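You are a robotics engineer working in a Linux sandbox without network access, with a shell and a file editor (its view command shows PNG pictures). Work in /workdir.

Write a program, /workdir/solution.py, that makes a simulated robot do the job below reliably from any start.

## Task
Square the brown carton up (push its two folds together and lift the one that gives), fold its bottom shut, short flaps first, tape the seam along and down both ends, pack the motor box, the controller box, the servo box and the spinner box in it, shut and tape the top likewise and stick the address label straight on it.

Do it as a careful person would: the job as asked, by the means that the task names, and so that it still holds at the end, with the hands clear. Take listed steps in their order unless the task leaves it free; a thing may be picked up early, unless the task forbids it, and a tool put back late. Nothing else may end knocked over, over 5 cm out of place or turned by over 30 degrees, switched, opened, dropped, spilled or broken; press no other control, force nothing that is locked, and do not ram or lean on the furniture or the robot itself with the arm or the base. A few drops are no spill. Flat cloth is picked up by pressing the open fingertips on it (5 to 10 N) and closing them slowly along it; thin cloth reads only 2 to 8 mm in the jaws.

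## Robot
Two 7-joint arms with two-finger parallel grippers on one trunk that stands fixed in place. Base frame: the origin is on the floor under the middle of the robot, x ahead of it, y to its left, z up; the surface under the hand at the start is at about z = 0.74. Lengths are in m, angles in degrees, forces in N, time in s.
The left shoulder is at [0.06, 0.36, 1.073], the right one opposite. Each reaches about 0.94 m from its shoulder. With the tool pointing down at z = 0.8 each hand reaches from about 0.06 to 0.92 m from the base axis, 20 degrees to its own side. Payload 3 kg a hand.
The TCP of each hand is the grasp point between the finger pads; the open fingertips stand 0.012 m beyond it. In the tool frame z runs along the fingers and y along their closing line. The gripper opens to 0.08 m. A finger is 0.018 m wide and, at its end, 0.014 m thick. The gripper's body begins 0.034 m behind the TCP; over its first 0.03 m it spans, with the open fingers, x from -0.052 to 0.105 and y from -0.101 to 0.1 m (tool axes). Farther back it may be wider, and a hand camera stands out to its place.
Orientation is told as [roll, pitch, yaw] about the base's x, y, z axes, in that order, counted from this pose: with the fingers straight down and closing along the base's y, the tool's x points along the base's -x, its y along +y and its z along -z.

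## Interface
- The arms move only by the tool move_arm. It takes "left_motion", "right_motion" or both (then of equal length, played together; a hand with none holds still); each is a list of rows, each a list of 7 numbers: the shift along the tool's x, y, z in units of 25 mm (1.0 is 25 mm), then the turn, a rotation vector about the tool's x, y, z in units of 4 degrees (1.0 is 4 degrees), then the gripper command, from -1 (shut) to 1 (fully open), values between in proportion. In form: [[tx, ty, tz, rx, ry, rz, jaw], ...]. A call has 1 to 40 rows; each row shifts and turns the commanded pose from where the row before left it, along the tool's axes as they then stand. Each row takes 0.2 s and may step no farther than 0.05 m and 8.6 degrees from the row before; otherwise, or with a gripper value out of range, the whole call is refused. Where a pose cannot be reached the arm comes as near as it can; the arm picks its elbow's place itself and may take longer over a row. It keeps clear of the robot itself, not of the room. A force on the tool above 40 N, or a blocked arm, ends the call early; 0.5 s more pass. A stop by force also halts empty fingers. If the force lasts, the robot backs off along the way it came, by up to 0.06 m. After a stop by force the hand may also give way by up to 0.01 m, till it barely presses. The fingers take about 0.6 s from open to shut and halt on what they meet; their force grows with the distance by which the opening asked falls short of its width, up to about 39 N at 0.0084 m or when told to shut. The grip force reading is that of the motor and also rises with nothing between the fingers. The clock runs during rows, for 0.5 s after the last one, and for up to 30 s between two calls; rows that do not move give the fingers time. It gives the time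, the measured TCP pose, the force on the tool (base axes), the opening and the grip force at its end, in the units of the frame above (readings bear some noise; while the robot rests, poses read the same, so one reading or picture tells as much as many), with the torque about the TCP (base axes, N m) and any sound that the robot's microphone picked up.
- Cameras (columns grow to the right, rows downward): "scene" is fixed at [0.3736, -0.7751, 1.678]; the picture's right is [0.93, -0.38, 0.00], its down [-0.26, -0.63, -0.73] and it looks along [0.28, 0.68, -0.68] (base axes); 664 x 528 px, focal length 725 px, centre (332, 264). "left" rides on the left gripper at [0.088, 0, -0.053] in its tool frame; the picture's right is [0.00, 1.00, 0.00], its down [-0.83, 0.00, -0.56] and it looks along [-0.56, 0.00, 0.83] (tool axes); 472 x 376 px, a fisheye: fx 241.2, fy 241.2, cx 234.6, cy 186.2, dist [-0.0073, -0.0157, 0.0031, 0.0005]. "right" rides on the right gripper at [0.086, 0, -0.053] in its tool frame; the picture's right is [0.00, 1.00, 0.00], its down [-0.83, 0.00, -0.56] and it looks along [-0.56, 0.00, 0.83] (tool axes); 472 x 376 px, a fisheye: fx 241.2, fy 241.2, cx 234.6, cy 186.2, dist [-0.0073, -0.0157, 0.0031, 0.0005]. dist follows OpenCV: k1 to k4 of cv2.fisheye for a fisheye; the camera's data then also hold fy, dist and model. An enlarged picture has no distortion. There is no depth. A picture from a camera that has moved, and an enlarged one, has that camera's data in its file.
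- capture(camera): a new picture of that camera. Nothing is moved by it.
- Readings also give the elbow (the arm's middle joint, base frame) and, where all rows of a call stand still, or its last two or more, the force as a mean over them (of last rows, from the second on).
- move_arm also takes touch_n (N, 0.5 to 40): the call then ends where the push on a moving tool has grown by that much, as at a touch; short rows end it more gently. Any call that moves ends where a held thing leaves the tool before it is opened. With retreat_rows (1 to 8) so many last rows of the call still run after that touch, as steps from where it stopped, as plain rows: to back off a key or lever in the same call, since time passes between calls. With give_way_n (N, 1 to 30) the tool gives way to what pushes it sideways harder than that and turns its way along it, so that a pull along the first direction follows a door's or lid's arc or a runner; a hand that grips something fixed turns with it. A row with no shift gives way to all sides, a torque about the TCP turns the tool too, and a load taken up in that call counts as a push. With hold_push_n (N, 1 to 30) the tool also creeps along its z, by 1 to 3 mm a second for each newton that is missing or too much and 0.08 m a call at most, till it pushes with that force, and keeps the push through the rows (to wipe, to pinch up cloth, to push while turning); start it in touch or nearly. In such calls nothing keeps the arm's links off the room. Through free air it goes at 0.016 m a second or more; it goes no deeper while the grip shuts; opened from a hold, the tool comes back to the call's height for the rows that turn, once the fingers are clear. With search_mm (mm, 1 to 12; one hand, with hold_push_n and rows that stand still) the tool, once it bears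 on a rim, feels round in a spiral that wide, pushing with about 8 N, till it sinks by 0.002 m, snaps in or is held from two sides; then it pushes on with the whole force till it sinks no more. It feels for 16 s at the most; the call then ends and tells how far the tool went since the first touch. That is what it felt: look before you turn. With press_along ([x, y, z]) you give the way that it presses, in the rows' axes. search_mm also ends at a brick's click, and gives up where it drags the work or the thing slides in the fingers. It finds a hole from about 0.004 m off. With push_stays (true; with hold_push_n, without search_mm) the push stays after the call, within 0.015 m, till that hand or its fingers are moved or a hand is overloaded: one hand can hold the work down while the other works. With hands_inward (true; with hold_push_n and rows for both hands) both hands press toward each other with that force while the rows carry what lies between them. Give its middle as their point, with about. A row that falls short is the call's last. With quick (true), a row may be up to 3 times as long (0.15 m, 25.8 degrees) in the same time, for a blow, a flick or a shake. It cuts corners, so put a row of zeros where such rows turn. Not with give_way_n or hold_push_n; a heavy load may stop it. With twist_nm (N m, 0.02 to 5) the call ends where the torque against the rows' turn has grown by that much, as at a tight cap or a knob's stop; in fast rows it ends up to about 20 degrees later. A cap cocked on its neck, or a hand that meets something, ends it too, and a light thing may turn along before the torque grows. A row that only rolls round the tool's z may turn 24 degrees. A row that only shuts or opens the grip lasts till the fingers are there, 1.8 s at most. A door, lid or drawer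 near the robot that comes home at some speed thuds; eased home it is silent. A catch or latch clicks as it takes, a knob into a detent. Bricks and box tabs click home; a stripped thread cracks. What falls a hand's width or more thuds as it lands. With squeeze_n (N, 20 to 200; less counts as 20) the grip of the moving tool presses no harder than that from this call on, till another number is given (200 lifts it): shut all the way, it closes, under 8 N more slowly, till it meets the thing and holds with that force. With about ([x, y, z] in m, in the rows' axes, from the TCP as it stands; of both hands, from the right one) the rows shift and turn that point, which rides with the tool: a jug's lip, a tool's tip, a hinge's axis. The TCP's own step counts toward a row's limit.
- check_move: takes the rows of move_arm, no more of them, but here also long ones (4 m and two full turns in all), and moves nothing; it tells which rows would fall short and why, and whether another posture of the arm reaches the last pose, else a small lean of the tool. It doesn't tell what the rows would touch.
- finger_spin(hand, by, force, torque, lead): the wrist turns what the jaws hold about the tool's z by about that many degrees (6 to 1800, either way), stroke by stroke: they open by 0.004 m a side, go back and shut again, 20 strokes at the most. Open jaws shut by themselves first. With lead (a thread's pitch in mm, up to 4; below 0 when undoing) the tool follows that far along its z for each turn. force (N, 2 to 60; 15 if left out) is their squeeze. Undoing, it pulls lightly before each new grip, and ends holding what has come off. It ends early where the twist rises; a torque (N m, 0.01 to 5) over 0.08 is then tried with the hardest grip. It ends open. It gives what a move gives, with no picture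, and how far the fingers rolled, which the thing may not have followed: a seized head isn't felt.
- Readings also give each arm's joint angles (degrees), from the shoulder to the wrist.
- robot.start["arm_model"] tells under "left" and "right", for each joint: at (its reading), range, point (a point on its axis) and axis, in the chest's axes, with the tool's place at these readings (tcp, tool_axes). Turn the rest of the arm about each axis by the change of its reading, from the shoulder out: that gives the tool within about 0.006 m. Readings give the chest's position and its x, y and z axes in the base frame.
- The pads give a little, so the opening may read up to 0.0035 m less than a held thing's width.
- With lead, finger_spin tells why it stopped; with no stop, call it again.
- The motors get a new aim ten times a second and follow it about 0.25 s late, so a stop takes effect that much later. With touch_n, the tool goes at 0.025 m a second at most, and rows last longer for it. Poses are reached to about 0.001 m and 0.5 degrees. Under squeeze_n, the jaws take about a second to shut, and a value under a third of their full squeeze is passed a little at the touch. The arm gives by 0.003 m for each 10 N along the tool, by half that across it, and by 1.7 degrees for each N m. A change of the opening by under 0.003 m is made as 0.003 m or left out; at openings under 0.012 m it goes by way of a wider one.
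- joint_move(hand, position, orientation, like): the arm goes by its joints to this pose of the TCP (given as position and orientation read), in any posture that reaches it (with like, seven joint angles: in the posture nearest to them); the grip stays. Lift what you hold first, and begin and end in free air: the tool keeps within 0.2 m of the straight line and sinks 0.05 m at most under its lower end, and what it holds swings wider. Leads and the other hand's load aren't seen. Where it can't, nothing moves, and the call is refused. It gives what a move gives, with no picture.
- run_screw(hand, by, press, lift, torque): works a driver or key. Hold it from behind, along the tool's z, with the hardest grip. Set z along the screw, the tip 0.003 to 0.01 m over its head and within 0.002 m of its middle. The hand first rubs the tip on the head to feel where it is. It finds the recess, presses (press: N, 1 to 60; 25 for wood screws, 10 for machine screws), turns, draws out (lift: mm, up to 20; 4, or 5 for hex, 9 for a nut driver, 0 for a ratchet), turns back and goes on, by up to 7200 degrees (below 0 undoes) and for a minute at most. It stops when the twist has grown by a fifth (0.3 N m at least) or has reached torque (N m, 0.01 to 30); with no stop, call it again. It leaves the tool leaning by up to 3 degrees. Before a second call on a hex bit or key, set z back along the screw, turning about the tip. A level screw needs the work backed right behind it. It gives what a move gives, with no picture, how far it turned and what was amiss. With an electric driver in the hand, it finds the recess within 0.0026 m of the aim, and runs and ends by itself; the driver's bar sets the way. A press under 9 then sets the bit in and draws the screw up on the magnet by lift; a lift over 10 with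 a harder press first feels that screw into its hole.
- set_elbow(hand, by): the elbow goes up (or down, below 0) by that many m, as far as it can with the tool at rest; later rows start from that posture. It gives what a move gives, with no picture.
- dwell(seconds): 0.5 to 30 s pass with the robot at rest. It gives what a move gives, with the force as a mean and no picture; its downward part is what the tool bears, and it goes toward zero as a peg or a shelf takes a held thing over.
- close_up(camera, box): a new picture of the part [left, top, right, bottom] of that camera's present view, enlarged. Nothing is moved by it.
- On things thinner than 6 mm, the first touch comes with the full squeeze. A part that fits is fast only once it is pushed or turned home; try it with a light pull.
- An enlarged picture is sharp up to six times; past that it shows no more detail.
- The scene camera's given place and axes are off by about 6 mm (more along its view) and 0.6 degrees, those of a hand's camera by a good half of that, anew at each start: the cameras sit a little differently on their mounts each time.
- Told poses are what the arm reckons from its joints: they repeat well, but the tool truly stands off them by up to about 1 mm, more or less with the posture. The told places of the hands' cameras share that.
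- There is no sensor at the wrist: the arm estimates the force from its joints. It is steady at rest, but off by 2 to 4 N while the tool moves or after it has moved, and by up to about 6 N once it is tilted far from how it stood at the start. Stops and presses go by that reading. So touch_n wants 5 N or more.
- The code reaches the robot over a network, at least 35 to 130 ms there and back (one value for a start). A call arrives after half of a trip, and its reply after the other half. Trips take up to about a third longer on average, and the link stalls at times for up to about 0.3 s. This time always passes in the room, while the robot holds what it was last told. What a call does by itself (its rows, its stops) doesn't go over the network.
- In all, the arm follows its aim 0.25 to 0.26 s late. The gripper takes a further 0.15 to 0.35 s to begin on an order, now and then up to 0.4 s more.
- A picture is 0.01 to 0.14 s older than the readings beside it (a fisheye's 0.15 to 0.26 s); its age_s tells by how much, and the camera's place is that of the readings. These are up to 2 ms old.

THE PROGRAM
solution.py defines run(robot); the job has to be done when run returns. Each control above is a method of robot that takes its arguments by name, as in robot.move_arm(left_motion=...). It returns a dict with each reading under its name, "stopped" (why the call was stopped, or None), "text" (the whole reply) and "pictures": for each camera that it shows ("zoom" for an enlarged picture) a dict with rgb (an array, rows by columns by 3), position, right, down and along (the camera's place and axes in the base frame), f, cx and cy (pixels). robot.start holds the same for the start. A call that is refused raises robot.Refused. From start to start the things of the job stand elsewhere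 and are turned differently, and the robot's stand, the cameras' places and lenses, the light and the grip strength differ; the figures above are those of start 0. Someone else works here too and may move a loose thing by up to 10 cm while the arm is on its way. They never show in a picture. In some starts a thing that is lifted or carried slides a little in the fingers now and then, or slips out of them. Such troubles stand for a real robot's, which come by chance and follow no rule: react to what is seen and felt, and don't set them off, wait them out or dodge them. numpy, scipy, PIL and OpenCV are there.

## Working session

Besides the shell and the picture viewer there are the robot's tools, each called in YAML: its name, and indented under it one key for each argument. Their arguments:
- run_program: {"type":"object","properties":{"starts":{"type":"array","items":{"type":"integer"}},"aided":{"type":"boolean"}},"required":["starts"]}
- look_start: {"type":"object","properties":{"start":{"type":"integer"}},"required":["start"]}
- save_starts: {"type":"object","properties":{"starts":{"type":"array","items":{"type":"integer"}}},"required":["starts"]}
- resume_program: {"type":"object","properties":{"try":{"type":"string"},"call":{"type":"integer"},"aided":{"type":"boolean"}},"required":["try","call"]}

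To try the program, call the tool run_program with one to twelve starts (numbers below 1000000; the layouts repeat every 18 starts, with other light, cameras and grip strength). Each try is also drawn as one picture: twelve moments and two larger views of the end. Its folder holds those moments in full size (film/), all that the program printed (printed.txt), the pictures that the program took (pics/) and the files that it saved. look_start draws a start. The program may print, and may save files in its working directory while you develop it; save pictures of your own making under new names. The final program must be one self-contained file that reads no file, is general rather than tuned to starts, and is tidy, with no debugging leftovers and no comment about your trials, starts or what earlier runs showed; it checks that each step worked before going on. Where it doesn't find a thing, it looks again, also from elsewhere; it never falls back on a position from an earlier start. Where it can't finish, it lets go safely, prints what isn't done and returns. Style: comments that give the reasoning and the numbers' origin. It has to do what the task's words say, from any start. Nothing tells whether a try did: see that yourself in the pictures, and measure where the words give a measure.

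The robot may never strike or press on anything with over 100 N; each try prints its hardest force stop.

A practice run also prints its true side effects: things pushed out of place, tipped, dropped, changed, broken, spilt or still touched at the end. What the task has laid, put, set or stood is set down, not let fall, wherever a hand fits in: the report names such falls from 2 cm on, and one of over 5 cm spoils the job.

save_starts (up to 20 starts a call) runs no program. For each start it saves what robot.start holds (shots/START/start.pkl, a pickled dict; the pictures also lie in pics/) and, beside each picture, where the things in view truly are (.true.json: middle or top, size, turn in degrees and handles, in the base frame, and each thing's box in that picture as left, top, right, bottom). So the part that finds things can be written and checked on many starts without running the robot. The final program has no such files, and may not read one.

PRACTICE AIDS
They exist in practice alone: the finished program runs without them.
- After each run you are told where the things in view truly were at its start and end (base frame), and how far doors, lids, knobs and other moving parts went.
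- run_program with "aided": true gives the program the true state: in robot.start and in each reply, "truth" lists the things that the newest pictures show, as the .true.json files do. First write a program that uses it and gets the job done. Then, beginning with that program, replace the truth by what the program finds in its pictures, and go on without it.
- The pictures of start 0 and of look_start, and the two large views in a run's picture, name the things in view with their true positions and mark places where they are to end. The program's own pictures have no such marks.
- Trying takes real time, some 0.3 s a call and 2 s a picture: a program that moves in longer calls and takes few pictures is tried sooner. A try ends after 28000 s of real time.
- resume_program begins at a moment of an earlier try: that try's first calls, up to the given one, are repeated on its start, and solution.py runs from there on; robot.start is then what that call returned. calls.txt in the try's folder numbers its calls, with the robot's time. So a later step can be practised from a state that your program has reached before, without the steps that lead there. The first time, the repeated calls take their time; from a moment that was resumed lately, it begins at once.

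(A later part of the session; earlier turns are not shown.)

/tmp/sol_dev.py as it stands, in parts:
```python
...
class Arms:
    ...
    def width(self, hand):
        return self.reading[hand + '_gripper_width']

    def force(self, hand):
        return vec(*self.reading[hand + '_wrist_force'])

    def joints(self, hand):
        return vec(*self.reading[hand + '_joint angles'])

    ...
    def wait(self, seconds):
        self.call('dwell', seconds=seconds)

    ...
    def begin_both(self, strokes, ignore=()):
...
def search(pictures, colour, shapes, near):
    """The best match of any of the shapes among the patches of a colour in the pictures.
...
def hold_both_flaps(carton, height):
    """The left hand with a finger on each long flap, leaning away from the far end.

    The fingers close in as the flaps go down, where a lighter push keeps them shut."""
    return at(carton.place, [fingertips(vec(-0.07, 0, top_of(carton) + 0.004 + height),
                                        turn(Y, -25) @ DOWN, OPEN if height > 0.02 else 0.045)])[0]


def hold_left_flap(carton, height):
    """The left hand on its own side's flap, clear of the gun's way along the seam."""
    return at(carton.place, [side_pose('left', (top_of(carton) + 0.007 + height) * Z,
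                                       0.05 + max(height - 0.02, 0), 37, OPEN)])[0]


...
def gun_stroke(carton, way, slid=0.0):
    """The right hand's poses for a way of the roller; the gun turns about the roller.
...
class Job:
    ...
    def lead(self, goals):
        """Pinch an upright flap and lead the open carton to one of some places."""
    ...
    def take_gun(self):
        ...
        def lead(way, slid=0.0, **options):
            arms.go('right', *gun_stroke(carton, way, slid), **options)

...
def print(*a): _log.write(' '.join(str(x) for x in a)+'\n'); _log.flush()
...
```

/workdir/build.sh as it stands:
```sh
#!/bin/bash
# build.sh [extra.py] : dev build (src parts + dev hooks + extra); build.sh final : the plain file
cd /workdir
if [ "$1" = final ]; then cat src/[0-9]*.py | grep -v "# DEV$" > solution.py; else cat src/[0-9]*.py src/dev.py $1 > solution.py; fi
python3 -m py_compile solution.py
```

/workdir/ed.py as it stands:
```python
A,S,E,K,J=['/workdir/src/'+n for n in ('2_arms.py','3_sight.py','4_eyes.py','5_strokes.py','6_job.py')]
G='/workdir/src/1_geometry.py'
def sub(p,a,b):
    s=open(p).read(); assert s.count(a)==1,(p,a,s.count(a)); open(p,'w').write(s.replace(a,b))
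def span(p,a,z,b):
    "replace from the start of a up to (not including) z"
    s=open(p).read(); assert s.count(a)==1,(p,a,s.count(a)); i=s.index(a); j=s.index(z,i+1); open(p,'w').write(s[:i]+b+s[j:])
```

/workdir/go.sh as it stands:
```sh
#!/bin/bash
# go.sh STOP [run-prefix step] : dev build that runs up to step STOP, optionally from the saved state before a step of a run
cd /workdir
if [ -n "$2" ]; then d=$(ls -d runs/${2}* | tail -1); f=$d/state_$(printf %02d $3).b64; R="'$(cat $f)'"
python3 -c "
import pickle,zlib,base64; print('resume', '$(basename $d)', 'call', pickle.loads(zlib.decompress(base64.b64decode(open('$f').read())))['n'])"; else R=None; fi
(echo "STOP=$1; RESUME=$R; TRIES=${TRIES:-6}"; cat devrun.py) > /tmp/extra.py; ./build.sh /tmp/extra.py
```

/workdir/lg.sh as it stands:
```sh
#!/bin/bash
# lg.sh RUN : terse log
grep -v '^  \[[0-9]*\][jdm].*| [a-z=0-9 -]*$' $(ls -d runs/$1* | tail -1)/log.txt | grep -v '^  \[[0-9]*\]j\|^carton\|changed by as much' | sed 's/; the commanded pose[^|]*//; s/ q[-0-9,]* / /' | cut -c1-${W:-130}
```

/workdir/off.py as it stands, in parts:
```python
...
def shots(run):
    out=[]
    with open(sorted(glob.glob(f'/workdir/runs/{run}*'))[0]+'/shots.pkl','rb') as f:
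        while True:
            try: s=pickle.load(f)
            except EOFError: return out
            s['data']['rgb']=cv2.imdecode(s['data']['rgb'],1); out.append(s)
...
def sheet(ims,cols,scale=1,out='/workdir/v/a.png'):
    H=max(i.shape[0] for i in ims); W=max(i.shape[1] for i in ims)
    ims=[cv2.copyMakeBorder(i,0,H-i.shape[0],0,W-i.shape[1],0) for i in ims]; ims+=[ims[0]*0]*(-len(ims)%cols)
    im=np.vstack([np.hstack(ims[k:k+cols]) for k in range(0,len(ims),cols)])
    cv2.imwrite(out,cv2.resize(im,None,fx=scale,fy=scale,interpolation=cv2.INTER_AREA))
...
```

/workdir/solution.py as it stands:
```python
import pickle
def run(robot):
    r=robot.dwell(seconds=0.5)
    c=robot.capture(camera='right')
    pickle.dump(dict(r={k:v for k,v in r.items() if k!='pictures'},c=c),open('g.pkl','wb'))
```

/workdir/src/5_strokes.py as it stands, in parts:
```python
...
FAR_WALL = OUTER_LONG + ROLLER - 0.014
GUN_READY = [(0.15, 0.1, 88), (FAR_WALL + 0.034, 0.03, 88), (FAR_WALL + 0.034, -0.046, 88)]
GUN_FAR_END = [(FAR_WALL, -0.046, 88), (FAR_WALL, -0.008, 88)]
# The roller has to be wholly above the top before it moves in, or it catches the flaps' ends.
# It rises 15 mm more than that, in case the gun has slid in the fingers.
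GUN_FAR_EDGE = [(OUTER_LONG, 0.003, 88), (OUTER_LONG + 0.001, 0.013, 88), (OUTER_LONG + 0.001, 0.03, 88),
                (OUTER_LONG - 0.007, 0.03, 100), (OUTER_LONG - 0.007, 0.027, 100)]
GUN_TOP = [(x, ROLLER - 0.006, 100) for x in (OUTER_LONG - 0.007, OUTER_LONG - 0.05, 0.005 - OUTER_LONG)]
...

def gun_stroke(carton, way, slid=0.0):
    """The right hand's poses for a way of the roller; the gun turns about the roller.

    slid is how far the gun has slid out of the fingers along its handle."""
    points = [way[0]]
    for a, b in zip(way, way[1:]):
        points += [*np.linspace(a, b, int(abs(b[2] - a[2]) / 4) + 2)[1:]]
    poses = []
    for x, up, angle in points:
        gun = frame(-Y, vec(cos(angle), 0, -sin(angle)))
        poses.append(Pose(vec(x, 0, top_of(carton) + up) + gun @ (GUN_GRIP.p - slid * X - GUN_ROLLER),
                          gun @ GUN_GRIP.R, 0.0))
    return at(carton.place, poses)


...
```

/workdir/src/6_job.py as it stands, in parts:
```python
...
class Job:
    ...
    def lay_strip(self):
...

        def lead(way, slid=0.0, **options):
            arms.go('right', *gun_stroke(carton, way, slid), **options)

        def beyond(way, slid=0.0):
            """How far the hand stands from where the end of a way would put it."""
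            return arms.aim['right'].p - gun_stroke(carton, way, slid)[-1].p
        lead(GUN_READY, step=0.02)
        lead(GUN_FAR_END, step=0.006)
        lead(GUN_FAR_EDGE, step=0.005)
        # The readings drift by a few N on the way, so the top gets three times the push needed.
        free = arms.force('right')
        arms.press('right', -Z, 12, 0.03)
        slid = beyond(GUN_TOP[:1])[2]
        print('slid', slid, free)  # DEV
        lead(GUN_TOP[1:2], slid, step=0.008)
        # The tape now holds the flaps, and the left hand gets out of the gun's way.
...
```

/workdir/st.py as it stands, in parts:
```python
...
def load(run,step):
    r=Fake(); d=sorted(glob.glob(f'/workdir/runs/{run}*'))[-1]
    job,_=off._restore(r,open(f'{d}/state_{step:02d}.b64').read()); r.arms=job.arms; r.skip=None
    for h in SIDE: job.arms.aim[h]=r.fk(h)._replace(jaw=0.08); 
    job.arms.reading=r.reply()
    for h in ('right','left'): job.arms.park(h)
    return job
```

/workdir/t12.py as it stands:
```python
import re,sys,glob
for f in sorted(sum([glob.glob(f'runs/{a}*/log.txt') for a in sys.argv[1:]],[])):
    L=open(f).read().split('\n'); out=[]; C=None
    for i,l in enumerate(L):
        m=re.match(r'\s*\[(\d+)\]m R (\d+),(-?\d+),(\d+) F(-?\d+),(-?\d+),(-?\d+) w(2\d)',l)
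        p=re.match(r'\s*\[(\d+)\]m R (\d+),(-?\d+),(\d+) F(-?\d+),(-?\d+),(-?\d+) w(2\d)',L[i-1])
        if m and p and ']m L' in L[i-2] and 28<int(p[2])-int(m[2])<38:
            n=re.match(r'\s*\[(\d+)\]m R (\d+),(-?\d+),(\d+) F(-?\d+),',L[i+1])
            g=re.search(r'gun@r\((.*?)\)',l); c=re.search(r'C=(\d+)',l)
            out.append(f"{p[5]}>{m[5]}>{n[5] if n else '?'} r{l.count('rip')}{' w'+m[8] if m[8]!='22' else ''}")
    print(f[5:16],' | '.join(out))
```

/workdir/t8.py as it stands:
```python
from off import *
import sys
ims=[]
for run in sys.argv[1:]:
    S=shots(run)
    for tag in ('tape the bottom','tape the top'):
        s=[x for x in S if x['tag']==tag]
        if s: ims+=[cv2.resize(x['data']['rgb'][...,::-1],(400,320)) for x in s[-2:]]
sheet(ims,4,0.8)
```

```bash
cd /workdir && cat > /tmp/probe.py <<'E'
def _strip(self):
    arms,eyes=self.arms,self.eyes
    self.take_gun(); carton=self.carton
    print('grasp',arms.reading['right_grasp_force'])
    first = gun_stroke(carton, GUN_READY + GUN_FAR_END + GUN_FAR_EDGE + GUN_TOP[:2])
    second = gun_stroke(carton, GUN_TOP[1:] + GUN_NEAR_EDGE + GUN_CUT + GUN_AWAY)
    holding = ([hold_both_flaps(carton, 0.12)] + [hold_both_flaps(carton, 0)] * (len(first) - 1)+ [hold_left_flap(carton, 0)] * len(second))
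    arms.begin_both({'left': holding, 'right': first + second}, ['carton'])
    arms.go('left', hold_both_flaps(carton, 0.06))
    arms.go('left', hold_both_flaps(carton, 0.021), hold_both_flaps(carton, 0.01), step=0.006)
    arms.go('left', hold_both_flaps(carton, -0.005), step=0.005)
    arms.go('right',*gun_stroke(carton,GUN_READY),step=0.02)
    W=OUTER_LONG+ROLLER; a0=88
    for a in (88,105,120,130):
        try:
            arms.go('right',*gun_stroke(carton,[(W+0.02,-0.046,a0),(W+0.02,-0.046,a)]),step=0.02); a0=a
            for d in (-0.01,0.007,0.014,0.021,0.028,-0.02):
                arms.go('right',*gun_stroke(carton,[(W-d,-0.046,a)]),step=0.004); arms.wait(0.6)
                print('P',a,d,arms.force('right'),round(arms.width('right'),4),DEV.truth.get('brown carton',{}).get('centre'),np.round(arms.joints('right')) if d==-0.01 else '')
        except Trouble as t: print('P',a,t)
    raise RuntimeError
Job.lay_strip=_strip
Job.let_go=lambda s:None
E
TRIES=1 ./go.sh 16 096_start50 16 && cat /tmp/probe.py >> solution.py
```

```text
resume 096_start50 call 720
```

resume_program:
  try: "096_start50"
  call: 720
  aided: true

```text
start 50: the program ran to its end; ended at 1218 s after 51 calls; force stops 0; side effects: parcel back top is still touched; parcel front top is still touched; parcel gun is still touched; picture: runs/101_start50/film.png
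truly, at the start (base frame, m): brown carton middle [0.672, 0.077, 0.742], turned -86.0 degrees; motor box middle [0.55, 0.272, 0.759], turned 37.0 degrees; brown carton inside top [0.63, 0.074, 0.818], turned -86.0 degrees; controller box middle [0.723, 0.495, 0.752], turned 178.0 degrees; servo box middle [0.719, 0.271, 0.755], turned -77.0 degrees; spinner box middle [0.611, 0.389, 0.76], turned 150.0 degrees; address label middle [0.822, 0.368, 0.815], turned -100.0 degrees; brown carton back bottom flap middle [0.596, -0.078, 0.751], turned to 0.0 degrees (shut 90.0, open 0.0); brown carton back wall middle [0.682, -0.072, 0.751], turned to 178.0 degrees (shut 90.0, open 0.0); brown carton back top flap middle [0.768, -0.067, 0.751], turned to 0.0 degrees (shut 90.0, open 0.0); brown carton front bottom flap middle [0.586, 0.071, 0.742], turned to 0.0 degrees (shut 90.0, open 0.0); brown carton left bottom flap middle [0.587, 0.106, 0.748], turned to 0.0 degrees (shut 90.0, open 0.0); red tape gun middle [0.738, -0.27, 0.769], turned 0.0 degrees; brown carton left wall middle [0.669, 0.112, 0.748], turned to 2.0 degrees (shut 90.0, open 0.0); brown carton front top flap middle [0.758, 0.083, 0.742], turned to 0.0 degrees (shut 90.0, open 0.0); brown carton left top flap middle [0.752, 0.118, 0.748], turned to 0.0 degrees (shut 90.0, open 0.0)
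truly, at the end (base frame, m): brown carton middle [0.589, -0.088, 0.79], turned 177.0 degrees; motor box middle [0.592, 0.02, 0.762], turned 176.0 degrees; brown carton inside top [0.593, -0.012, 0.748], turned 177.0 degrees; controller box middle [0.592, 0.015, 0.793], turned 178.0 degrees; servo box middle [0.589, -0.061, 0.758], turned 86.0 degrees; spinner box middle [0.588, -0.059, 0.793], turned -94.0 degrees; address label middle [0.822, 0.368, 0.815], turned -100.0 degrees; brown carton right top flap middle [0.516, -0.006, 0.828], turned to 98.9 degrees (shut 90.0, open 0.0); red tape gun middle [0.836, -0.027, 0.896], turned 179.0 degrees; brown carton back top flap middle [0.59, 0.027, 0.838], turned to 89.9 degrees (shut 90.0, open 0.0); brown carton front top flap middle [0.591, -0.05, 0.838], turned to 89.9 degrees (shut 90.0, open 0.0); brown carton back wall middle [0.592, 0.065, 0.79], turned to 91.9 degrees (shut 90.0, open 0.0); brown carton back bottom flap middle [0.59, 0.027, 0.742], turned to 90.0 degrees (shut 90.0, open 0.0); brown carton front bottom flap middle [0.591, -0.05, 0.742], turned to 90.0 degrees (shut 90.0, open 0.0); brown carton left top flap middle [0.664, -0.016, 0.828], turned to 98.8 degrees (shut 90.0, open 0.0); leaflet middle [0.924, 0.06, 0.873], turned -86.0 degrees
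truly, parts that move: brown carton back bottom flap turns from 90 (shut) to 0 (open) degrees: 0 at the start, -0.2 to 90.7 on the way, 90 at the end; brown carton back wall turns from 90 (shut) to 0 (open) degrees: 178 at the start, 45 to 178 on the way, 91.9 at the end; brown carton back top flap turns from 90 (shut) to 0 (open) degrees: 0 at the start, -136.9 to 90.6 on the way, 89.9 at the end; brown carton front bottom flap turns from 90 (shut) to 0 (open) degrees: 0 at the start, 0 to 90.7 on the way, 90 at the end; brown carton left bottom flap turns from 90 (shut) to 0 (open) degrees: 0 at the start, 0 to 172 on the way, 96 at the end; brown carton left wall turns from 90 (shut) to 0 (open) degrees: 2 at the start, 2 to 135 on the way, 88.1 at the end; brown carton front top flap turns from 90 (shut) to 0 (open) degrees: 0 at the start, -139.7 to 90.6 on the way, 89.9 at the end; brown carton left top flap turns from 90 (shut) to 0 (open) degrees: 0 at the start, 0 to 169.9 on the way, 98.8 at the end
```

```bash
cd /workdir && grep '^P\|grasp\|Trouble\|STOP' runs/101*/log.txt | cut -c1-140
```

```text
grasp 20.2
P 88 -0.01 [-2.9  0.  -0.1] 0.022 [0.589, -0.088, 0.79] [-7. 47. 31. 85. 69. 52. 57.]
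P 88 0.007 [ 2.7 -0.2 -1.7] 0.0221 [0.589, -0.088, 0.79] 
P 88 0.014 [ 3.2 -0.6 -1.6] 0.0227 [0.589, -0.088, 0.79] 
P 88 0.021 [ 2.6 -0.4 -0.3] 0.0235 [0.589, -0.088, 0.79] 
P 88 0.028 [ 3.5 -1.  -0.7] 0.0242 [0.589, -0.088, 0.79] 
P 88 -0.02 [-3.7  0.2 -1.8] 0.022 [0.589, -0.088, 0.79] 
P 105 -0.01 [-2.7 -0.3  0.2] 0.022 [0.589, -0.088, 0.79] [-1. 61. 26. 62. 60. 63. 82.]
P 105 0.007 [2.2 0.  0.6] 0.0223 [0.589, -0.088, 0.79] 
P 105 0.014 [ 2.2 -1.7 -0.3] 0.0232 [0.589, -0.088, 0.79] 
P 105 0.021 [ 2.9 -0.6  0.6] 0.0238 [0.589, -0.088, 0.79] 
P 105 0.028 [ 2.7 -0.2 -0.3] 0.0246 [0.589, -0.088, 0.79] 
P 105 -0.02 [-3.5 -0.9  0.4] 0.022 [0.589, -0.088, 0.79] 
P 120 out of reach
P 130 out of reach
```

```bash
cd /workdir && python3 - <<'E'
from ed import *
sub(K,"""GUN_FAR_END = [(FAR_WALL, -0.046, 88), (FAR_WALL, -0.008, 88)]
""","")
sub(K,"""def gun_stroke(carton, way, slid=0.0):""",'''def far_end_way(grip):
    """Up the far wall. In a weak grip (N) the gun keeps yielding, so the hand keeps pushing on."""
    deeper = np.interp(grip, (20, 30), (0.014, 0))
    return [(FAR_WALL, -0.046, 88), (FAR_WALL - deeper, -0.008, 88)]


def gun_stroke(carton, way, slid=0.0):''')
sub(J,"""        first = gun_stroke(carton, GUN_READY + GUN_FAR_END + GUN_FAR_EDGE + GUN_TOP[:2])
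""","""        far_end = far_end_way(arms.reading['right_grasp_force'])
        print('grasp', arms.reading['right_grasp_force'])  # DEV
        first = gun_stroke(carton, GUN_READY + far_end + GUN_FAR_EDGE + GUN_TOP[:2])
""")
sub(J,"lead(GUN_FAR_END, step=0.006)","lead(far_end, step=0.006)")
E
TRIES=2 ./go.sh 16 096_start50 6
```

```text
resume 096_start50 call 200
```

resume_program:
  try: "096_start50"
  call: 200
  aided: true

```text
start 50: the program ran to its end; ended at 945 s after 378 calls; force stops 0; side effects: none; picture: runs/102_start50/film.png
truly, at the start (base frame, m): brown carton middle [0.672, 0.077, 0.742], turned -86.0 degrees; motor box middle [0.55, 0.272, 0.759], turned 37.0 degrees; brown carton inside top [0.63, 0.074, 0.818], turned -86.0 degrees; controller box middle [0.723, 0.495, 0.752], turned 178.0 degrees; servo box middle [0.719, 0.271, 0.755], turned -77.0 degrees; spinner box middle [0.611, 0.389, 0.76], turned 150.0 degrees; address label middle [0.822, 0.368, 0.815], turned -100.0 degrees; brown carton back bottom flap middle [0.596, -0.078, 0.751], turned to 0.0 degrees (shut 90.0, open 0.0); brown carton back wall middle [0.682, -0.072, 0.751], turned to 178.0 degrees (shut 90.0, open 0.0); brown carton back top flap middle [0.768, -0.067, 0.751], turned to 0.0 degrees (shut 90.0, open 0.0); brown carton front bottom flap middle [0.586, 0.071, 0.742], turned to 0.0 degrees (shut 90.0, open 0.0); brown carton left bottom flap middle [0.587, 0.106, 0.748], turned to 0.0 degrees (shut 90.0, open 0.0); red tape gun middle [0.738, -0.27, 0.769], turned 0.0 degrees; brown carton left wall middle [0.669, 0.112, 0.748], turned to 2.0 degrees (shut 90.0, open 0.0); brown carton front top flap middle [0.758,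 0.083, 0.742], turned to 0.0 degrees (shut 90.0, open 0.0); brown carton left top flap middle [0.752, 0.118, 0.748], turned to 0.0 degrees (shut 90.0, open 0.0)
truly, at the end (base frame, m): brown carton middle [0.583, -0.078, 0.79], turned 175.0 degrees; motor box middle [0.591, 0.03, 0.763], turned 175.0 degrees; controller box middle [0.59, 0.025, 0.794], turned 175.0 degrees; servo box middle [0.583, -0.051, 0.759], turned 85.0 degrees; spinner box middle [0.584, -0.049, 0.794], turned -95.0 degrees; address label middle [0.822, 0.368, 0.815], turned -100.0 degrees; brown carton left top flap middle [0.661, -0.008, 0.828], turned to 100.0 degrees (shut 90.0, open 0.0); brown carton right top flap middle [0.514, 0.006, 0.83], turned to 96.1 degrees (shut 90.0, open 0.0); brown carton front top flap middle [0.586, -0.04, 0.838], turned to 90.5 degrees (shut 90.0, open 0.0); brown carton back top flap middle [0.588, 0.037, 0.838], turned to 90.5 degrees (shut 90.0, open 0.0); brown carton left wall middle [0.699, -0.01, 0.79], turned to 88.2 degrees (shut 90.0, open 0.0); brown carton right wall middle [0.476, 0.008, 0.79], turned to 88.2 degrees (shut 90.0, open 0.0); brown carton back wall middle [0.591, 0.076, 0.79], turned to 91.8 degrees (shut 90.0, open 0.0); brown carton left bottom flap middle [0.661, -0.008, 0.75], turned to 96.0 degrees (shut 90.0, open 0.0); brown carton right bottom flap middle [0.514, 0.006, 0.75], turned to 96.5 degrees (shut 90.0, open 0.0); leaflet middle [0.907, 0.061, 0.873], turned -89.0 degrees
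truly, parts that move: brown carton back bottom flap turns from 90 (shut) to 0 (open) degrees: 0 at the start, -0.2 to 90.7 on the way, 90.1 at the end; brown carton back wall turns from 90 (shut) to 0 (open) degrees: 178 at the start, 45 to 178 on the way, 91.8 at the end; brown carton back top flap turns from 90 (shut) to 0 (open) degrees: 0 at the start, -135.1 to 90.6 on the way, 90.5 at the end; brown carton front bottom flap turns from 90 (shut) to 0 (open) degrees: 0 at the start, 0 to 90.7 on the way, 90.1 at the end; brown carton left bottom flap turns from 90 (shut) to 0 (open) degrees: 0 at the start, 0 to 172 on the way, 96 at the end; brown carton left wall turns from 90 (shut) to 0 (open) degrees: 2 at the start, 2 to 135 on the way, 88.2 at the end; brown carton front top flap turns from 90 (shut) to 0 (open) degrees: 0 at the start, -139.5 to 90.7 on the way, 90.5 at the end; brown carton left top flap turns from 90 (shut) to 0 (open) degrees: 0 at the start, 0 to 172 on the way, 100 at the end
```

```bash
cd /workdir && python3 t12.py 102; grep 'grasp\|Trouble\|STOP\|untaped\|snap\|slid' runs/102*/log.txt | cut -c1-140; python3 t8.py 102 >/dev/null
```

```text
102_start50 
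grasp 20.2
slid 0.0032000000000003137 [-3.7  0.1  0.3]
[258]m R 305,15,1150 F-2,-1,-1 w23  heard: snap | 
[270]m R 700,-288,766 F-1,0,1 w22 q7,41,-1,115,-8,8,15 STOP stopped in row 14 (right hand): the force on the tool changed by as much as was 
untaped []
[356]m L 589,-0,776 F-1,2,0 w51 q38,40,-4,109,35,27,91 STOP stopped in row 2 (left hand): the force on the tool changed by as much as was as
[411]m L 586,-41,776 F1,2,3 w61 q43,43,-7,104,36,29,93 STOP stopped in row 2 (left hand): the force on the tool changed by as much as was as
[437]m L 586,-48,809 F0,0,2 w43 q45,40,-9,104,35,33,96 STOP stopped in row 27 (left hand): the force on the tool changed by as much as was a
grasp 20.2
slid 0.002566666666667494 [-2.8 -1.3  0.3]
[539]m R 295,24,866 F-8,-0,3 w22  heard: rip, snap, rip | 
[548]m R 305,21,1074 F-3,2,-1 w22  heard: snap | 
[558]m R 703,-289,766 F-0,-1,2 w22 q7,41,-2,114,-6,8,14 STOP stopped in row 14 (right hand): the force on the tool changed by as much as was
untaped []
```

```bash
cd /workdir && python3 -c "
import pickle;k=pickle.load(open('runs/096_start50/known0.pkl','rb'));print(k.get('leaflet',{}).get('centre'),k.get('leaflet',{}).get('yaw'))"; grep -A4 '^  *\[22[3-4]\]\|^ *\[51[4-5]\]' runs/102*/log.txt | cut -c1-120 | head -14; python3 - <<'E'
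from off import *
S=shots('102'); ims=[]
for tag in ('tape the bottom','tape the top'):
    s=[x for x in S if x['tag']==tag]
    ims+=[cv2.resize(x['data']['rgb'][...,::-1],(600,480))[60:330,130:470] for x in s[-2:]]
sheet(ims,4,1)
E
```

```text
[0.907, 0.061, 0.873] -89.0
  [223]m L 511,-2,929 F-2,-0,8 w44  | kb=89 fb=89 C=580,-84,864,y-3,t90
  [224]m R 761,-14,1049 F-1,1,0 w22  | 
[225]m R 715,-13,1087 F3,0,-1 w24  heard: rip, rip |  gun@r(-38,21,8)
  [226]m R 758,-15,1112 F-4,0,0 w22  |  gun@r(-41,17,8)
  [227]m R 758,-15,1109 F-3,0,1 w22  | 
  [228]m R 758,-15,1106 F-3,-0,1 w22  | 
--
[514]m R 713,-11,1014 F1,1,-0 w24  heard: rip, rip |  gun@r(-38,22,8)
  [515]m R 757,-14,1038 F-3,-1,0 w22  | rb=96 gun@r(-42,17,8)
  [516]m R 757,-13,1036 F-2,-1,1 w22  | 
  [517]m R 757,-14,1033 F-3,-1,1 w22  | 
  [518]m R 757,-13,1030 F-2,-1,1 w22  | 
  [519]m R 757,-14,1026 F-2,0,0 w22  | 
```

View /workdir/v/a.png

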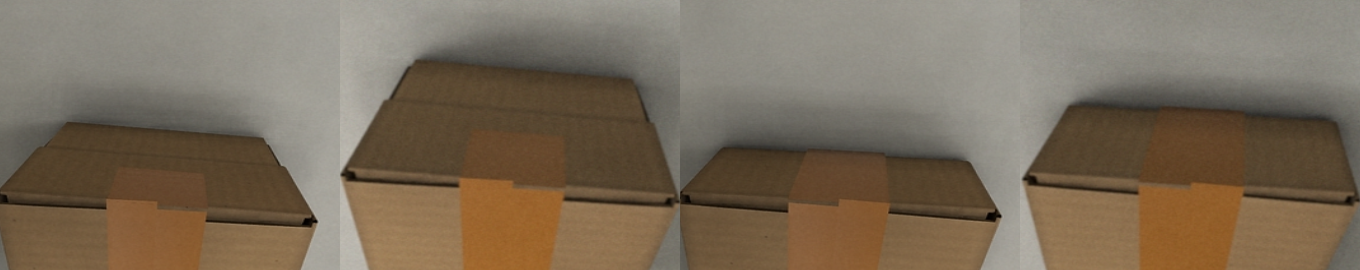

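```bash
cd /workdir && awk '/^== 18/,/^== 99/' runs/096_start51/log.txt | sed 's/ q[-0-9,]* / /' | cut -c1-130 | head -34; echo; for f in runs/0[6-9]*/log.txt; do n=$(awk '/^== 18/,/^== 99/' $f | grep -c 'Trouble'); [ $n -gt 0 ] && echo "$f $(awk '/^== 18/,/^== 99/' $f | grep 'Trouble' | sort | uniq -c | cut -c5-70 | tr '\n' ';')"; done; grep -l '^== 18' runs/0[6-9]*/log.txt | wc -l
```

```text
== 18 stick the label on (after call 668, t=1060.4, real 600)
  [669]j R 670,-124,1077 F-0,0,-2 w50  | 
  [670]j R 612,-204,1111 F-1,0,-2 w50  | 
  [671]j R 536,-275,1119 F-1,1,-1 w50  | 
  [672]j R 450,-330,1099 F-0,0,-2 w50  | 
  [673]m R 450,-329,1100 F-1,0,-1 w50  | 
  [674]j L 738,120,1006 F-1,-0,0 w80  | 
  [675]j L 878,376,934 F0,-2,0 w80  | 
  [676]d  | 
spot label 0.85 [ 0.87   0.311 -2.167] err 1.7,-2.8,-0.2
  [678]j L 852,266,871 F1,-1,1 w80  | 
  [679]j L 875,270,890 F1,0,0 w80  | 
  [680]j L 840,327,1018 F2,0,-2 w80  | 
  [681]j L 781,314,966 F3,0,-1 w80  | 
  [682]m L 781,315,965 F2,-0,-1 w56  | 
  [683]m L 810,314,826 F2,-0,-0 w29  | 
  [684]m L 831,312,827 F1,-2,-1 w29  |  label(869,314,818,y-93,t12)
  [685]m L 831,313,835 F2,-0,-2 w13  |  label(869,314,823,y-92,t12)
  [686]m L 831,313,835 F2,-0,-2 w0  |  label(870,314,826,y-92,t9)
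  [687]m L 826,313,845 F3,-0,-2 w0  |  label(864,314,831,y-93,t20)
  [688]m L 770,315,935 F3,-1,-1 w0  |  label(802,317,908,y-93,t42)
  [689]m L 770,315,934 F3,-1,-1 w0  | 
  [690]j L 722,390,1049 F2,-2,-1 w0  |  label(750,383,1020,y-119,t48)
  [691]j L 705,286,990 F1,1,1 w0  |  label(724,275,955,y155,t87)
  [692]j L 677,186,963 F1,-1,0 w0  |  label(687,180,923,y72,t105)
[693]j L 643,83,968 F1,1,-0 w0 STOP stopped (left hand): the held thing left the tool; the commanded pose is now the measured one 
Trouble: stopped (left hand): the held thing left the tool; the commanded pose is now the measured one.
  [694]d  |  label(677,69,781,y-7,t65)
  [695]m L 643,83,980 F1,0,-2 w0  | 
  [696]j L 572,108,1045 F-0,-0,-1 w0  | 
  [697]j L 493,126,1087 F2,-0,-0 w0  | 
  [698]d  | 
  [700]j R 480,-240,1091 F0,2,-1 w50  | 
  [701]j R 493,-166,1087 F1,0,-1 w50  | 

runs/077_start12/log.txt   1 FAILED Trouble('6 attempts have failed') ;  1 Trouble: the label is not on the carton.;  5 Trouble: the label is not to be found.;
runs/081_start0/log.txt   1 Trouble: the label is not on the carton.;
runs/090_start23/log.txt   1 Trouble: the label is not on the carton.;
runs/096_start51/log.txt   1 FAILED Trouble('6 attempts have failed') ;  1 Trouble: stopped (left hand): the held thing left the tool; th;  1 Trouble: the label is not in the fingers.;  4 Trouble: the label is not to be found.;
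runs/096_start53/log.txt   2 Trouble: the label is not on the carton.;
37
```

```bash
cd /workdir && ls runs/096_start51 runs/096_start51/film | tr '\n' ' ' | cut -c1-600; python3 - <<'E'
from off import *
S=shots('096_start51'); s=[x for x in S if x['n']>=693]
print([(x['n'],x['hand']) for x in s][:12])
sheet([cv2.resize(x['data']['rgb'][...,::-1],(470,376)) for x in s[:6]],3,0.9)
E
```

```text
runs/096_start51: calls.txt film film.png known.pkl known0.pkl log.txt pics printed.txt shots.pkl solution.py state_00.b64 state_01.b64 state_02.b64 state_03.b64 state_04.b64 state_05.b64 state_06.b64 state_07.b64 state_08.b64 state_09.b64 state_10.b64 state_11.b64 state_12.b64 state_13.b64 state_14.b64 state_15.b64 state_16.b64 state_17.b64 state_18.b64  runs/096_start51/film: 00_0s.png 01_52s.png 02_89s.png 03_145s.png 04_231s.png 05_359s.png 06_493s.png 07_685s.png 08_845s.png 09_1039s.png 10_1215s.png 11_1444s.png 
[(699, 'left'), (703, 'right'), (707, 'left'), (721, 'right'), (728, 'left'), (734, 'right'), (742, 'left'), (745, 'right'), (748, 'right'), (754, 'left'), (758, 'left'), (761, 'right')]
```

View /workdir/v/a.png

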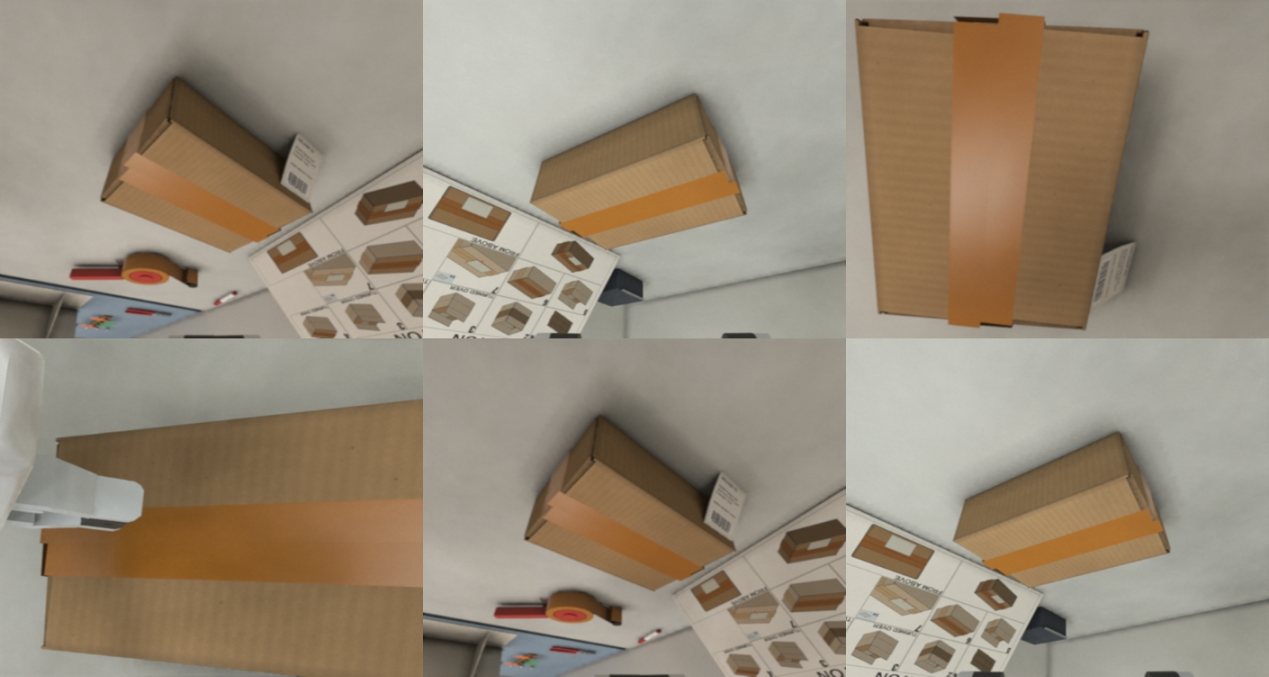

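```bash
cd /workdir && for s in 41 42; do awk '/^== 13/,/^== 15/' runs/096_start$s/log.txt | grep -v ']j\|]d' | sed 's/ q[-0-9,]* / /; s/the force on the tool passed its//' | cut -c1-210 | head -16; done; W=200 ./lg.sh 096_start51 | grep -B5 -A3 "limit at" | head -14
```

```text
== 13 set the packed carton straight (after call 528, t=863.6, real 475)
carton 0.85 [0.614 0.008 0.38 ] sh-3 [-0. -0.] [-75. -76.] err 1.3,1.2,0.4 true lw87 [99, 98, 90, 90, 0, 0, -76, -77]
== 14 fold the top's short flaps (after call 538, t=876.4, real 481)
  [545]m L 462,16,975 F0,-1,-1 w20 R 766,2,976 F0,-1,-1 w20  | 
  [546]m L 461,16,895 F-1,-3,1 w20 R 766,1,896 F-0,0,-1 w20  | 
[547]m L 491,15,851 F2,-3,2 w80 R 741,2,840 F-0,-1,3 w80 q28,54,-4,70,18,52,-75 STOP stopped in row 15 (left hand):  limit at 41 N (the readings are from after the stop); the commanded pose is now the measured 
Trouble: stopped in row 15 (left hand):  limit at 41 N (the readings are from after the stop); the commanded pose is now the measured one.
  [549]m R 740,1,978 F1,-2,0 w80  | lt=61 rt=87
  [550]m L 493,15,976 F-0,-1,-1 w80  | rt=54
carton 0.92 [0.616 0.007 0.084] sh-3 [98. 98.] [-75. -76.] err 2.1,0.7,0.1 true lw87 [97, 97, 90, 90, 54, 61, -76, -77]
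  [568]m L 463,16,976 F0,-2,-1 w24 R 769,-0,975 F-0,-3,-2 w20  | 
  [569]m L 463,16,896 F0,-2,-0 w20 R 768,-1,896 F0,-2,0 w20  | 
  [570]m L 470,15,814 F6,-2,-1 w80 R 761,0,812 F-7,-3,0 w80  | lt=172 rt=172 C=618,-71,790,y-180,t90 controller(617,32,794,y180,t0) servo(616,-45,759,y-90,t0) spinner(616,-41,794,y-179,t0)
  [572]m L 473,16,976 F1,-2,-2 w80 R 758,1,975 F-0,-0,-0 w80  | lt=100 rt=100 C=619,-72,790,y-180,t90
carton 0.93 [0.617 0.006 0.373] sh-3 [98. 98.] [-75. -76.] err 1.7,1.1,0.4 true lw87 [97, 97, 90, 90, 100, 100, -76, -77]
== 15 fold the top's long flaps (after call 582, t=960.1, real 515)
== 13 set the packed carton straight (after call 498, t=807.0, real 455)
carton 0.91 [ 0.613 -0.019 -3.997] sh-3 [0. 0.] [-73. -76.] err 0.1,0.7,0.0 true lw87 [99, 98, 90, 90, 0, 0, -74, -76]
== 14 fold the top's short flaps (after call 508, t=819.0, real 459)
  [514]m L 462,-1,976 F0,-0,-0 w25 R 764,-36,976 F-1,-1,-0 w20  | 
  [515]m L 462,-1,896 F-1,-2,1 w20 R 765,-36,896 F-0,-1,0 w20  | 
[516]m L 490,-4,848 F0,-4,3 w80 R 741,-33,838 F0,2,3 w80 q30,51,-8,77,23,48,-76 STOP stopped in row 15 (left hand):  limit at 44 N (the readings are from after the stop); the commanded pose is now the measured 
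Trouble: stopped in row 15 (left hand):  limit at 44 N (the readings are from after the stop); the commanded pose is now the measured one.
  [518]m R 741,-34,977 F0,1,-0 w80  | lt=62
  [519]m L 491,-4,978 F-0,-1,1 w80  | rt=56
carton 0.95 [ 0.618 -0.021 -3.65 ] sh-3 [98. 98.] [-73. -75.] err 0.2,0.1,-0.7 true lw87 [97, 97, 90, 90, 56, 62, -74, -76]
  [535]m L 467,-3,975 F-2,0,0 w55 R 769,-38,976 F1,0,1 w20  | 
  [536]m L 467,-3,895 F-1,-1,1 w20 R 769,-39,895 F-0,1,-0 w20  | 
  [537]m L 474,-3,814 F4,-2,-1 w80 R 762,-37,812 F-5,1,-1 w80  | lt=172 rt=170 C=616,-98,790,y176,t90
  [539]m L 476,-4,976 F-0,-1,0 w80 R 759,-37,975 F-1,1,-1 w80  | lt=100 rt=99 C=617,-98,790,y177,t90
carton 0.95 [ 0.618 -0.022 -3.061] sh-3 [98. 98.] [-73. -75.] err 0.1,-0.1,-0.1 true lw87 [97, 97, 90, 90, 99, 100, -74, -76]
== 15 fold the top's long flaps (after call 548, t=893.7, real 490)
== 3 fold the bottom's short flaps (after call 151, t=215.2, real 136)
  [158]m L 451,96,891 F-1,-6,0 w80 R 447,-195,890 F0,5,-1 w80  | lb=171 rb=172 C=372,-48,867,y-91,t90
  [160]m L 451,92,1051 F-1,0,-2 w80 R 447,-192,1051 F-0,-0,0 w80  | lb=100 rb=100 C=372,-48,864,y-91,t90
== 4 turn it to the gun (after call 168, t=246.6, real 149)
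spot motor box 0.99 [  0.554   0.176 312.953] err 1.0,-0.0,-0.0
[183]m L 566,199,790 F-2,-0,1 w57 STOP stopped in row 10 (left hand): the force on the tool passed its limit at 40 N (the readings are from after the stop)|  motor(556,197,759,y133,t0)
Trouble: stopped in row 10 (left hand): the force on the tool passed its limit at 40 N (the readings are from after the stop)
spot motor box 0.98 [  0.557   0.197 312.861] err 1.2,0.2,-0.1
  [206]m L 557,206,790 F1,-4,4 w57  |  motor(546,217,759,y133,t0)
spot motor box 0.99 [  0.546   0.217 313.098] err 1.4,-0.5,0.1
```

```bash
cd /workdir && cat > t13.py <<'E'
import re,sys,glob
for f in sorted(sum([glob.glob(f'runs/{a}*/log.txt') for a in sys.argv[1:]],[])):
    st=None; out={}; stop=''
    for l in open(f):
        if l.startswith('== '): st=int(l.split()[1])
        m=re.search(r' sh(-?\d+) .*true lw(\d+)',l)
        if m: out[st]=f'{90-int(m[2])}({-int(m[1])})'
        if 'limit at' in l: stop+=f' STOP{st}'
    print(f[5:16],*[f'{k}:{out[k]}' for k in (2,3,4,5,6,7,8,13,14) if k in out],stop)
E
python3 t13.py 090 096
```

```text
090_start18 2:0(0) 3:1(0) 4:3(-2) 5:2(-2) 6:2(-2) 7:2(2) 8:2(3) 13:2(3) 14:2(2) 
090_start19 2:0(0) 3:1(-1) 4:3(-3) 5:2(-2) 6:2(-3) 7:2(2) 8:2(2) 13:2(2) 14:2(2) 
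090_start20 2:0(0) 3:1(-1) 4:3(-3) 5:0(-1) 6:1(-1) 7:1(1) 8:1(1) 13:1(1) 14:1(1) 
090_start21 2:0(0) 3:0(0) 4:3(-2) 5:2(-2) 6:3(-2) 7:3(2) 8:3(3) 13:3(3) 14:3(3) 
090_start22 2:0(0) 3:1(-1) 4:3(-2) 5:2(-2) 6:2(-2) 7:2(2) 8:2(3) 13:2(3) 14:2(2) 
090_start23 2:0(1) 3:0(1) 4:3(-2) 5:2(-2) 6:2(-1) 7:2(2) 8:2(2) 13:2(2) 14:2(2) 
090_start24 2:0(0) 3:1(-1) 4:3(-2) 5:2(-2) 6:2(-2) 7:2(2) 8:2(3) 
090_start29 2:0(0) 3:1(-1) 4:3(-3) 5:0(-1) 6:1(-1) 7:1(1) 8:1(1) 13:1(1) 14:1(1) 
090_start30 2:0(0) 3:1(-1) 4:3(-2) 5:1(-1) 6:2(-2) 7:2(2) 8:2(2) 13:2(2) 14:2(2) 
090_start31 2:1(-1) 3:0(0) 4:3(-2) 5:2(-1) 6:3(-2) 7:3(3) 8:3(3) 13:3(3) 14:3(3) 
096_start41 2:0(0) 3:0(0) 4:3(-2) 5:2(-2) 6:3(-2) 7:3(3) 8:3(4) 13:3(3) 14:3(3)  STOP14 STOP14
096_start42 2:0(0) 3:1(-1) 4:3(-2) 5:2(-2) 6:3(-3) 7:3(2) 8:3(2) 13:3(3) 14:3(3)  STOP14 STOP14
096_start43 2:0(0) 3:1(-1) 4:3(-3) 5:2(-2) 6:3(-2) 7:3(3) 8:3(3) 13:3(3) 14:3(2)  STOP6 STOP6 STOP16 STOP16 STOP16 STOP16 STOP16 STOP16 STOP16 STOP16 STOP16 STOP16 STOP16
096_start44 2:0(1) 3:0(0) 4:3(-3) 5:2(-2) 6:2(-3) 7:2(2) 8:2(2) 13:2(2) 14:2(2) 
096_start45 2:0(0) 3:0(0) 4:3(-2) 5:2(-2) 6:2(-2) 7:2(2) 8:2(2) 13:2(2) 14:2(2) 
096_start46 2:1(0) 3:0(0) 4:3(-2) 5:2(-2) 6:3(-2) 7:3(2) 8:3(3) 13:3(3) 14:3(3) 
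096_start50 2:1(0) 3:1(0) 4:3(-2) 5:2(-2) 6:2(-2) 7:2(2) 8:2(2) 13:2(2) 14:2(2) 
096_start51 2:0(0) 3:0(0) 4:3(-2) 5:2(-2) 6:3(-2) 7:3(2) 8:3(3) 13:3(3) 14:3(2)  STOP4 STOP4
096_start52 2:0(0) 3:0(-1) 4:3(-2) 5:2(-1) 6:2(-2) 7:2(2) 8:2(2) 13:2(2) 14:2(2) 
096_start53 2:0(0) 3:0(0) 4:3(-3) 5:1(-1) 6:2(-2) 7:2(2) 8:2(2) 13:2(2) 14:2(2) 
```

```bash
cd /workdir && sed -n 1,54p src/6_job.py && sed -n 118,192p src/6_job.py && sed -n 429,482p src/6_job.py
```

```text
# ======================================================================================
# The job
# ======================================================================================

# Where the flat carton can be squared and stood up, and where it can then be taped: there the
# right arm reaches past the far end, and still has room at the near end. The first is the best.
SQUARING_SITES = [vec(*site) for site in product(
    (0.44, 0.42, 0.46, 0.48, 0.5), (-0.15, -0.13, -0.17, -0.11, -0.19, -0.09, -0.21, -0.07, -0.05, -0.03),
    (-90, -84, -96))]
TAPING_SITES = [vec(x, y, yaw) for x in (0.61, 0.6, 0.62, 0.59) for y, yaw in (
    (0.0, -2), (-0.01, -3), (0.01, -1), (-0.02, -5), (0.02, 0), (-0.03, -6), (0.03, 1), (-0.04, -8))]
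ATTEMPTS = 6
ROOM = 0.012   # kept between a working hand and other things
# Nothing is slid over the table's near edge toward the robot's base.
NEAR_EDGE = upright_block(-0.33, 0, 0, (1, 2, 0.2))


# A thing in a hand: its name, its width between the jaws, and where it is to be put back: its
# place there and the hand's pose.
Held = namedtuple('Held', 'name width place grip')


def footprint(half_x, half_y, heights):
    """Points (as spheres of radius 0) that fill a rectangle, at each of the heights."""
    xs, ys = (np.linspace(-half, half, int(2 * half / 0.03) + 2) for half in (half_x, half_y))
    return vec(*product(xs, ys, heights, [0]))


STANDING_OUTLINE = footprint(OUTER_LONG, OUTER_WIDE, [TABLE + 0.01, TABLE + 0.07])


def spheres_at(place, spheres):
    return carried(spheres, Pose(vec(*place[:2], 0), turn(Z, place[2])))


def circling(way):
    """The poses after the first of a way over the table, with small circles added where it turns.

    Two fingertips can turn a thing only while it slides, by about 25 degrees per circle of 8 mm."""
    poses = [pose for a, b in zip(way, way[1:]) for pose in between(a, b, steps_between(a, b, 0.04, 2.5))]
    turned = np.cumsum([np.linalg.norm(turn_between(a.R, b.R)) for a, b in zip(way[:1] + poses, poses)])
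    if turned[-1] < 2:
        return poses
    # One circle per 18 degrees leaves a margin; the first and last half circles are spirals.
    phases = turned / turned[-1] * 360 * np.ceil(turned[-1] / 18)
    circled = []
    for a, b, first, last in zip(way[:1] + poses, poses, [0, *phases], phases):
        count = int((last - first) / 60) + 1
        for pose, phase in zip(between(a, b, count), np.linspace(first, last, count + 1)[1:]):
            radius = 0.008 * min(1, phase / 180, (phases[-1] - phase) / 180)
            circled.append(shifted(pose, radius * vec(cos(phase), sin(phase), 0)))
    return circled


    def boxes_in_way(self, spheres):
        return [name for name in BOXES
                if clearance([self.arms.room[name]], spheres[:, :3], spheres[:, 3]) < ROOM]

    def choose_site(self, sites, needs, workable):
        """Reserve the roomiest of the sites that the arms can work at.

        needs holds the spheres that the work sweeps, about the origin. Only boxes may lie there."""
        def gap(site):
            return self.arms.gap(spheres_at(site, needs), ('table', 'carton', *BOXES))

        def worth(site):
            return (min(gap(site), 2 * ROOM) - ROOM / 2 * len(self.boxes_in_way(spheres_at(site, needs)))
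                    - 0.03 * np.linalg.norm((site - sites[0]) * vec(2, 1, 0.004)))
        for site in sorted(sites, key=worth, reverse=True)[:40]:
            # Where nothing roomier will do, the 25 mm by which spheres and blocks overstate are used up.
            if gap(site) > -0.025 and workable(site) > 0.25:
                self.reserved = spheres_at(site, needs)
                return site
        raise Trouble('there is no room to work on the carton')

    def plan_slide(self, spheres, start, goals, name):
        """The shortest of some random ways over the table to any goal: a list of places, or None."""
        blocks = self.arms.blocks(('table', name)) + [NEAR_EDGE]
        random, ways = self.arms.random, []
        for attempt in range(600):
            goal = goals[random.integers(len(goals))].copy()
            goal[2] = start[2] + wrap(goal[2] - start[2])
            stops = start + (goal - start) * np.sort(random.uniform(0, 1, (2, 3)), 0)
            stops[:, :2] += random.normal(0, min(attempt * 0.002, 0.07), (2, 2))
            corners = [start, *(stops if attempt else []), goal]
            way = np.vstack([np.linspace(a, b, int(np.abs((b - a) / (0.015, 0.015, 4)).max()) + 2)[1:]
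                             for a, b in zip(corners, corners[1:])])
            centres = np.array([placed(spheres[:, :3], place) for place in [start, *way]])
            gaps = clearance(blocks, centres, spheres[:, 3])
            travel = np.r_[0, np.linalg.norm(np.diff(centres, axis=0), axis=-1).mean(1).cumsum()]
            # Near a tight start or goal it is enough to draw away steadily.
            needed = np.minimum(gaps[0] + 0.1 * travel, max(gaps[-1], 0) + 0.1 * (travel[-1] - travel))
            if (gaps > needed.clip(max=ROOM) - 0.002).all():
                ways.append((travel[-1], way))
            if len(ways) == 12 or (ways and len(goals) == 1 and attempt == 0):
                break
        return min(ways, key=lambda found: found[0])[1] if ways else None

    def reach_for_slide(self, name, outline, start, goals, grips):
        """Bring the handiest of the grips (hand, pose on the thing) over it, ready to slide it."""
        arms, options = self.arms, []
        for hand, grip in grips:
            stroke = at(start, [backed(grip, 0.09), grip])
            if arms.gap(arms.swept(hand, between(*stroke, 4)), ('table', name)) < ROOM / 2:
                continue
            way = self.plan_slide(np.vstack([outline, arms.swept(hand, [grip])]), start, goals, name)
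            if way is not None:
                stroke += [at(place, [grip])[0] for place in way]
                options.append((arms.choose(hand, stroke, [name], alone=True)[0], hand, stroke, way[-1]))
                if options[-1][0] > 0.6 - 0.04 * len(options):
                    break
        if not options:
            raise Hemmed(f'there is no free way to slide the {name}')
        _, hand, stroke, goal = highest(options)
        if arms.choose(hand, stroke, [name])[0] < 0.5:
            arms.park(OTHER[hand])
        arms.begin(hand, stroke, [name])
        return hand, stroke, goal

    def drag(self, hand, stroke, force, step):
        """Press the fingertips on a thing and take it along."""
        arms = self.arms
        arms.go(hand, backed(stroke[1], 0.02))
        arms.go(hand, raised(stroke[1], 0.003), step=0.006)
        arms.press(hand, -Z, force, 0.02)
        depth = arms.aim[hand].p[2] - stroke[1].p[2]
        arms.go(hand, *[raised(pose, depth) for pose in stroke[2:]], step=step, swing=4)
        arms.go(hand, backed(stroke[-1], 0.09))

    def bring_to_taping_site(self):
        arms = self.arms
        upright = Carton(vec(0, 0, 0), RIM_ON_BOTTOM, 0, (0, 0), (SPREAD, SPREAD))
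        rolling = joined(roll_strokes(TURN_OVER, upright))
        taping = gun_stroke(upright, GUN_READY + GUN_FAR_END + GUN_FAR_EDGE + GUN_NEAR_EDGE + GUN_CUT)
        needs = np.vstack([STANDING_OUTLINE, arms.swept('right', taping[::3]),
                           *[carried(GUN_SPHERES, pose) for pose in taping[:4]],
                           footprint(OUTER_LONG, OUTER_WIDE + FLAP, [TABLE + 0.01]),
                           *[arms.swept(hand, rolling[hand][::3] + rolling[hand][-3:]
                                        + short_flap_stroke(hand, upright, SHORT_FLAP_IN)
                                        + spread_stroke(hand, upright, SPREAD_IN[-4:])
                                        + long_flap_stroke(hand, upright, FROM_BENEATH)) for hand in SIDE]])
        self.site = self.choose_site(TAPING_SITES, needs, lambda site: arms.choose(
            'right', at(site, taping), ('carton', *BOXES), alone=True)[0])
        # A box that the hand could not get at beside the carton is moved while there is still room.
        self.planned = carton_blocks(upright._replace(place=self.site))
        for name in BOXES:
            if (name in self.boxes_in_way(self.reserved)
                    or not self.best_pick(name, self.eyes.places[name], ('carton', *BOXES))):
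                self.move_aside(name)
        self.planned = []
        self.lead_to_site(0.008, 2)

    def lead(self, goals):
        """Pinch an upright flap and lead the open carton to one of some places."""
        arms, carton = self.arms, self.carton
        reach = FLAP - 0.015
        if carton.long[0] > SPREAD / 2:
            grips = [('left', Pose(vec(0, OUTER_WIDE - reach * sin(carton.long[0]), carton.rim + reach),
                                   DOWN, 0.05))]
        else:
            grips = [(hand, Pose(vec(-OUTER_LONG, 0, carton.rim - SHORT_DROP + reach),
                                 turn(Z, yaw - carton.shear) @ DOWN, 0.05))
                     for hand in SIDE for yaw in (90, -90)]
        hand, stroke, goal = self.reach_for_slide('carton', STANDING_OUTLINE, carton.place, goals, grips)
        arms.go(hand, stroke[1], step=0.02)
        arms.jaws(hand, 0, squeeze_n=200)
        arms.go(hand, *[pose._replace(jaw=0) for pose in stroke[2:]])
        arms.jaws(hand, 0.05)
        arms.nudge(hand, 0.07 * Z)
        self.carton = carton._replace(place=goal)
        self.look_at_carton()

    def lead_to_site(self, distance, angle):
        """Lead the carton till it is this near to its site."""
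        for _ in range(4):
            off = self.carton.place - self.site
            if np.linalg.norm(off[:2]) < distance and abs(wrap(off[2])) < angle:
                return
            self.lead([self.site])
        raise Trouble('the carton does not follow the hand')

    # ---- flaps ----
```

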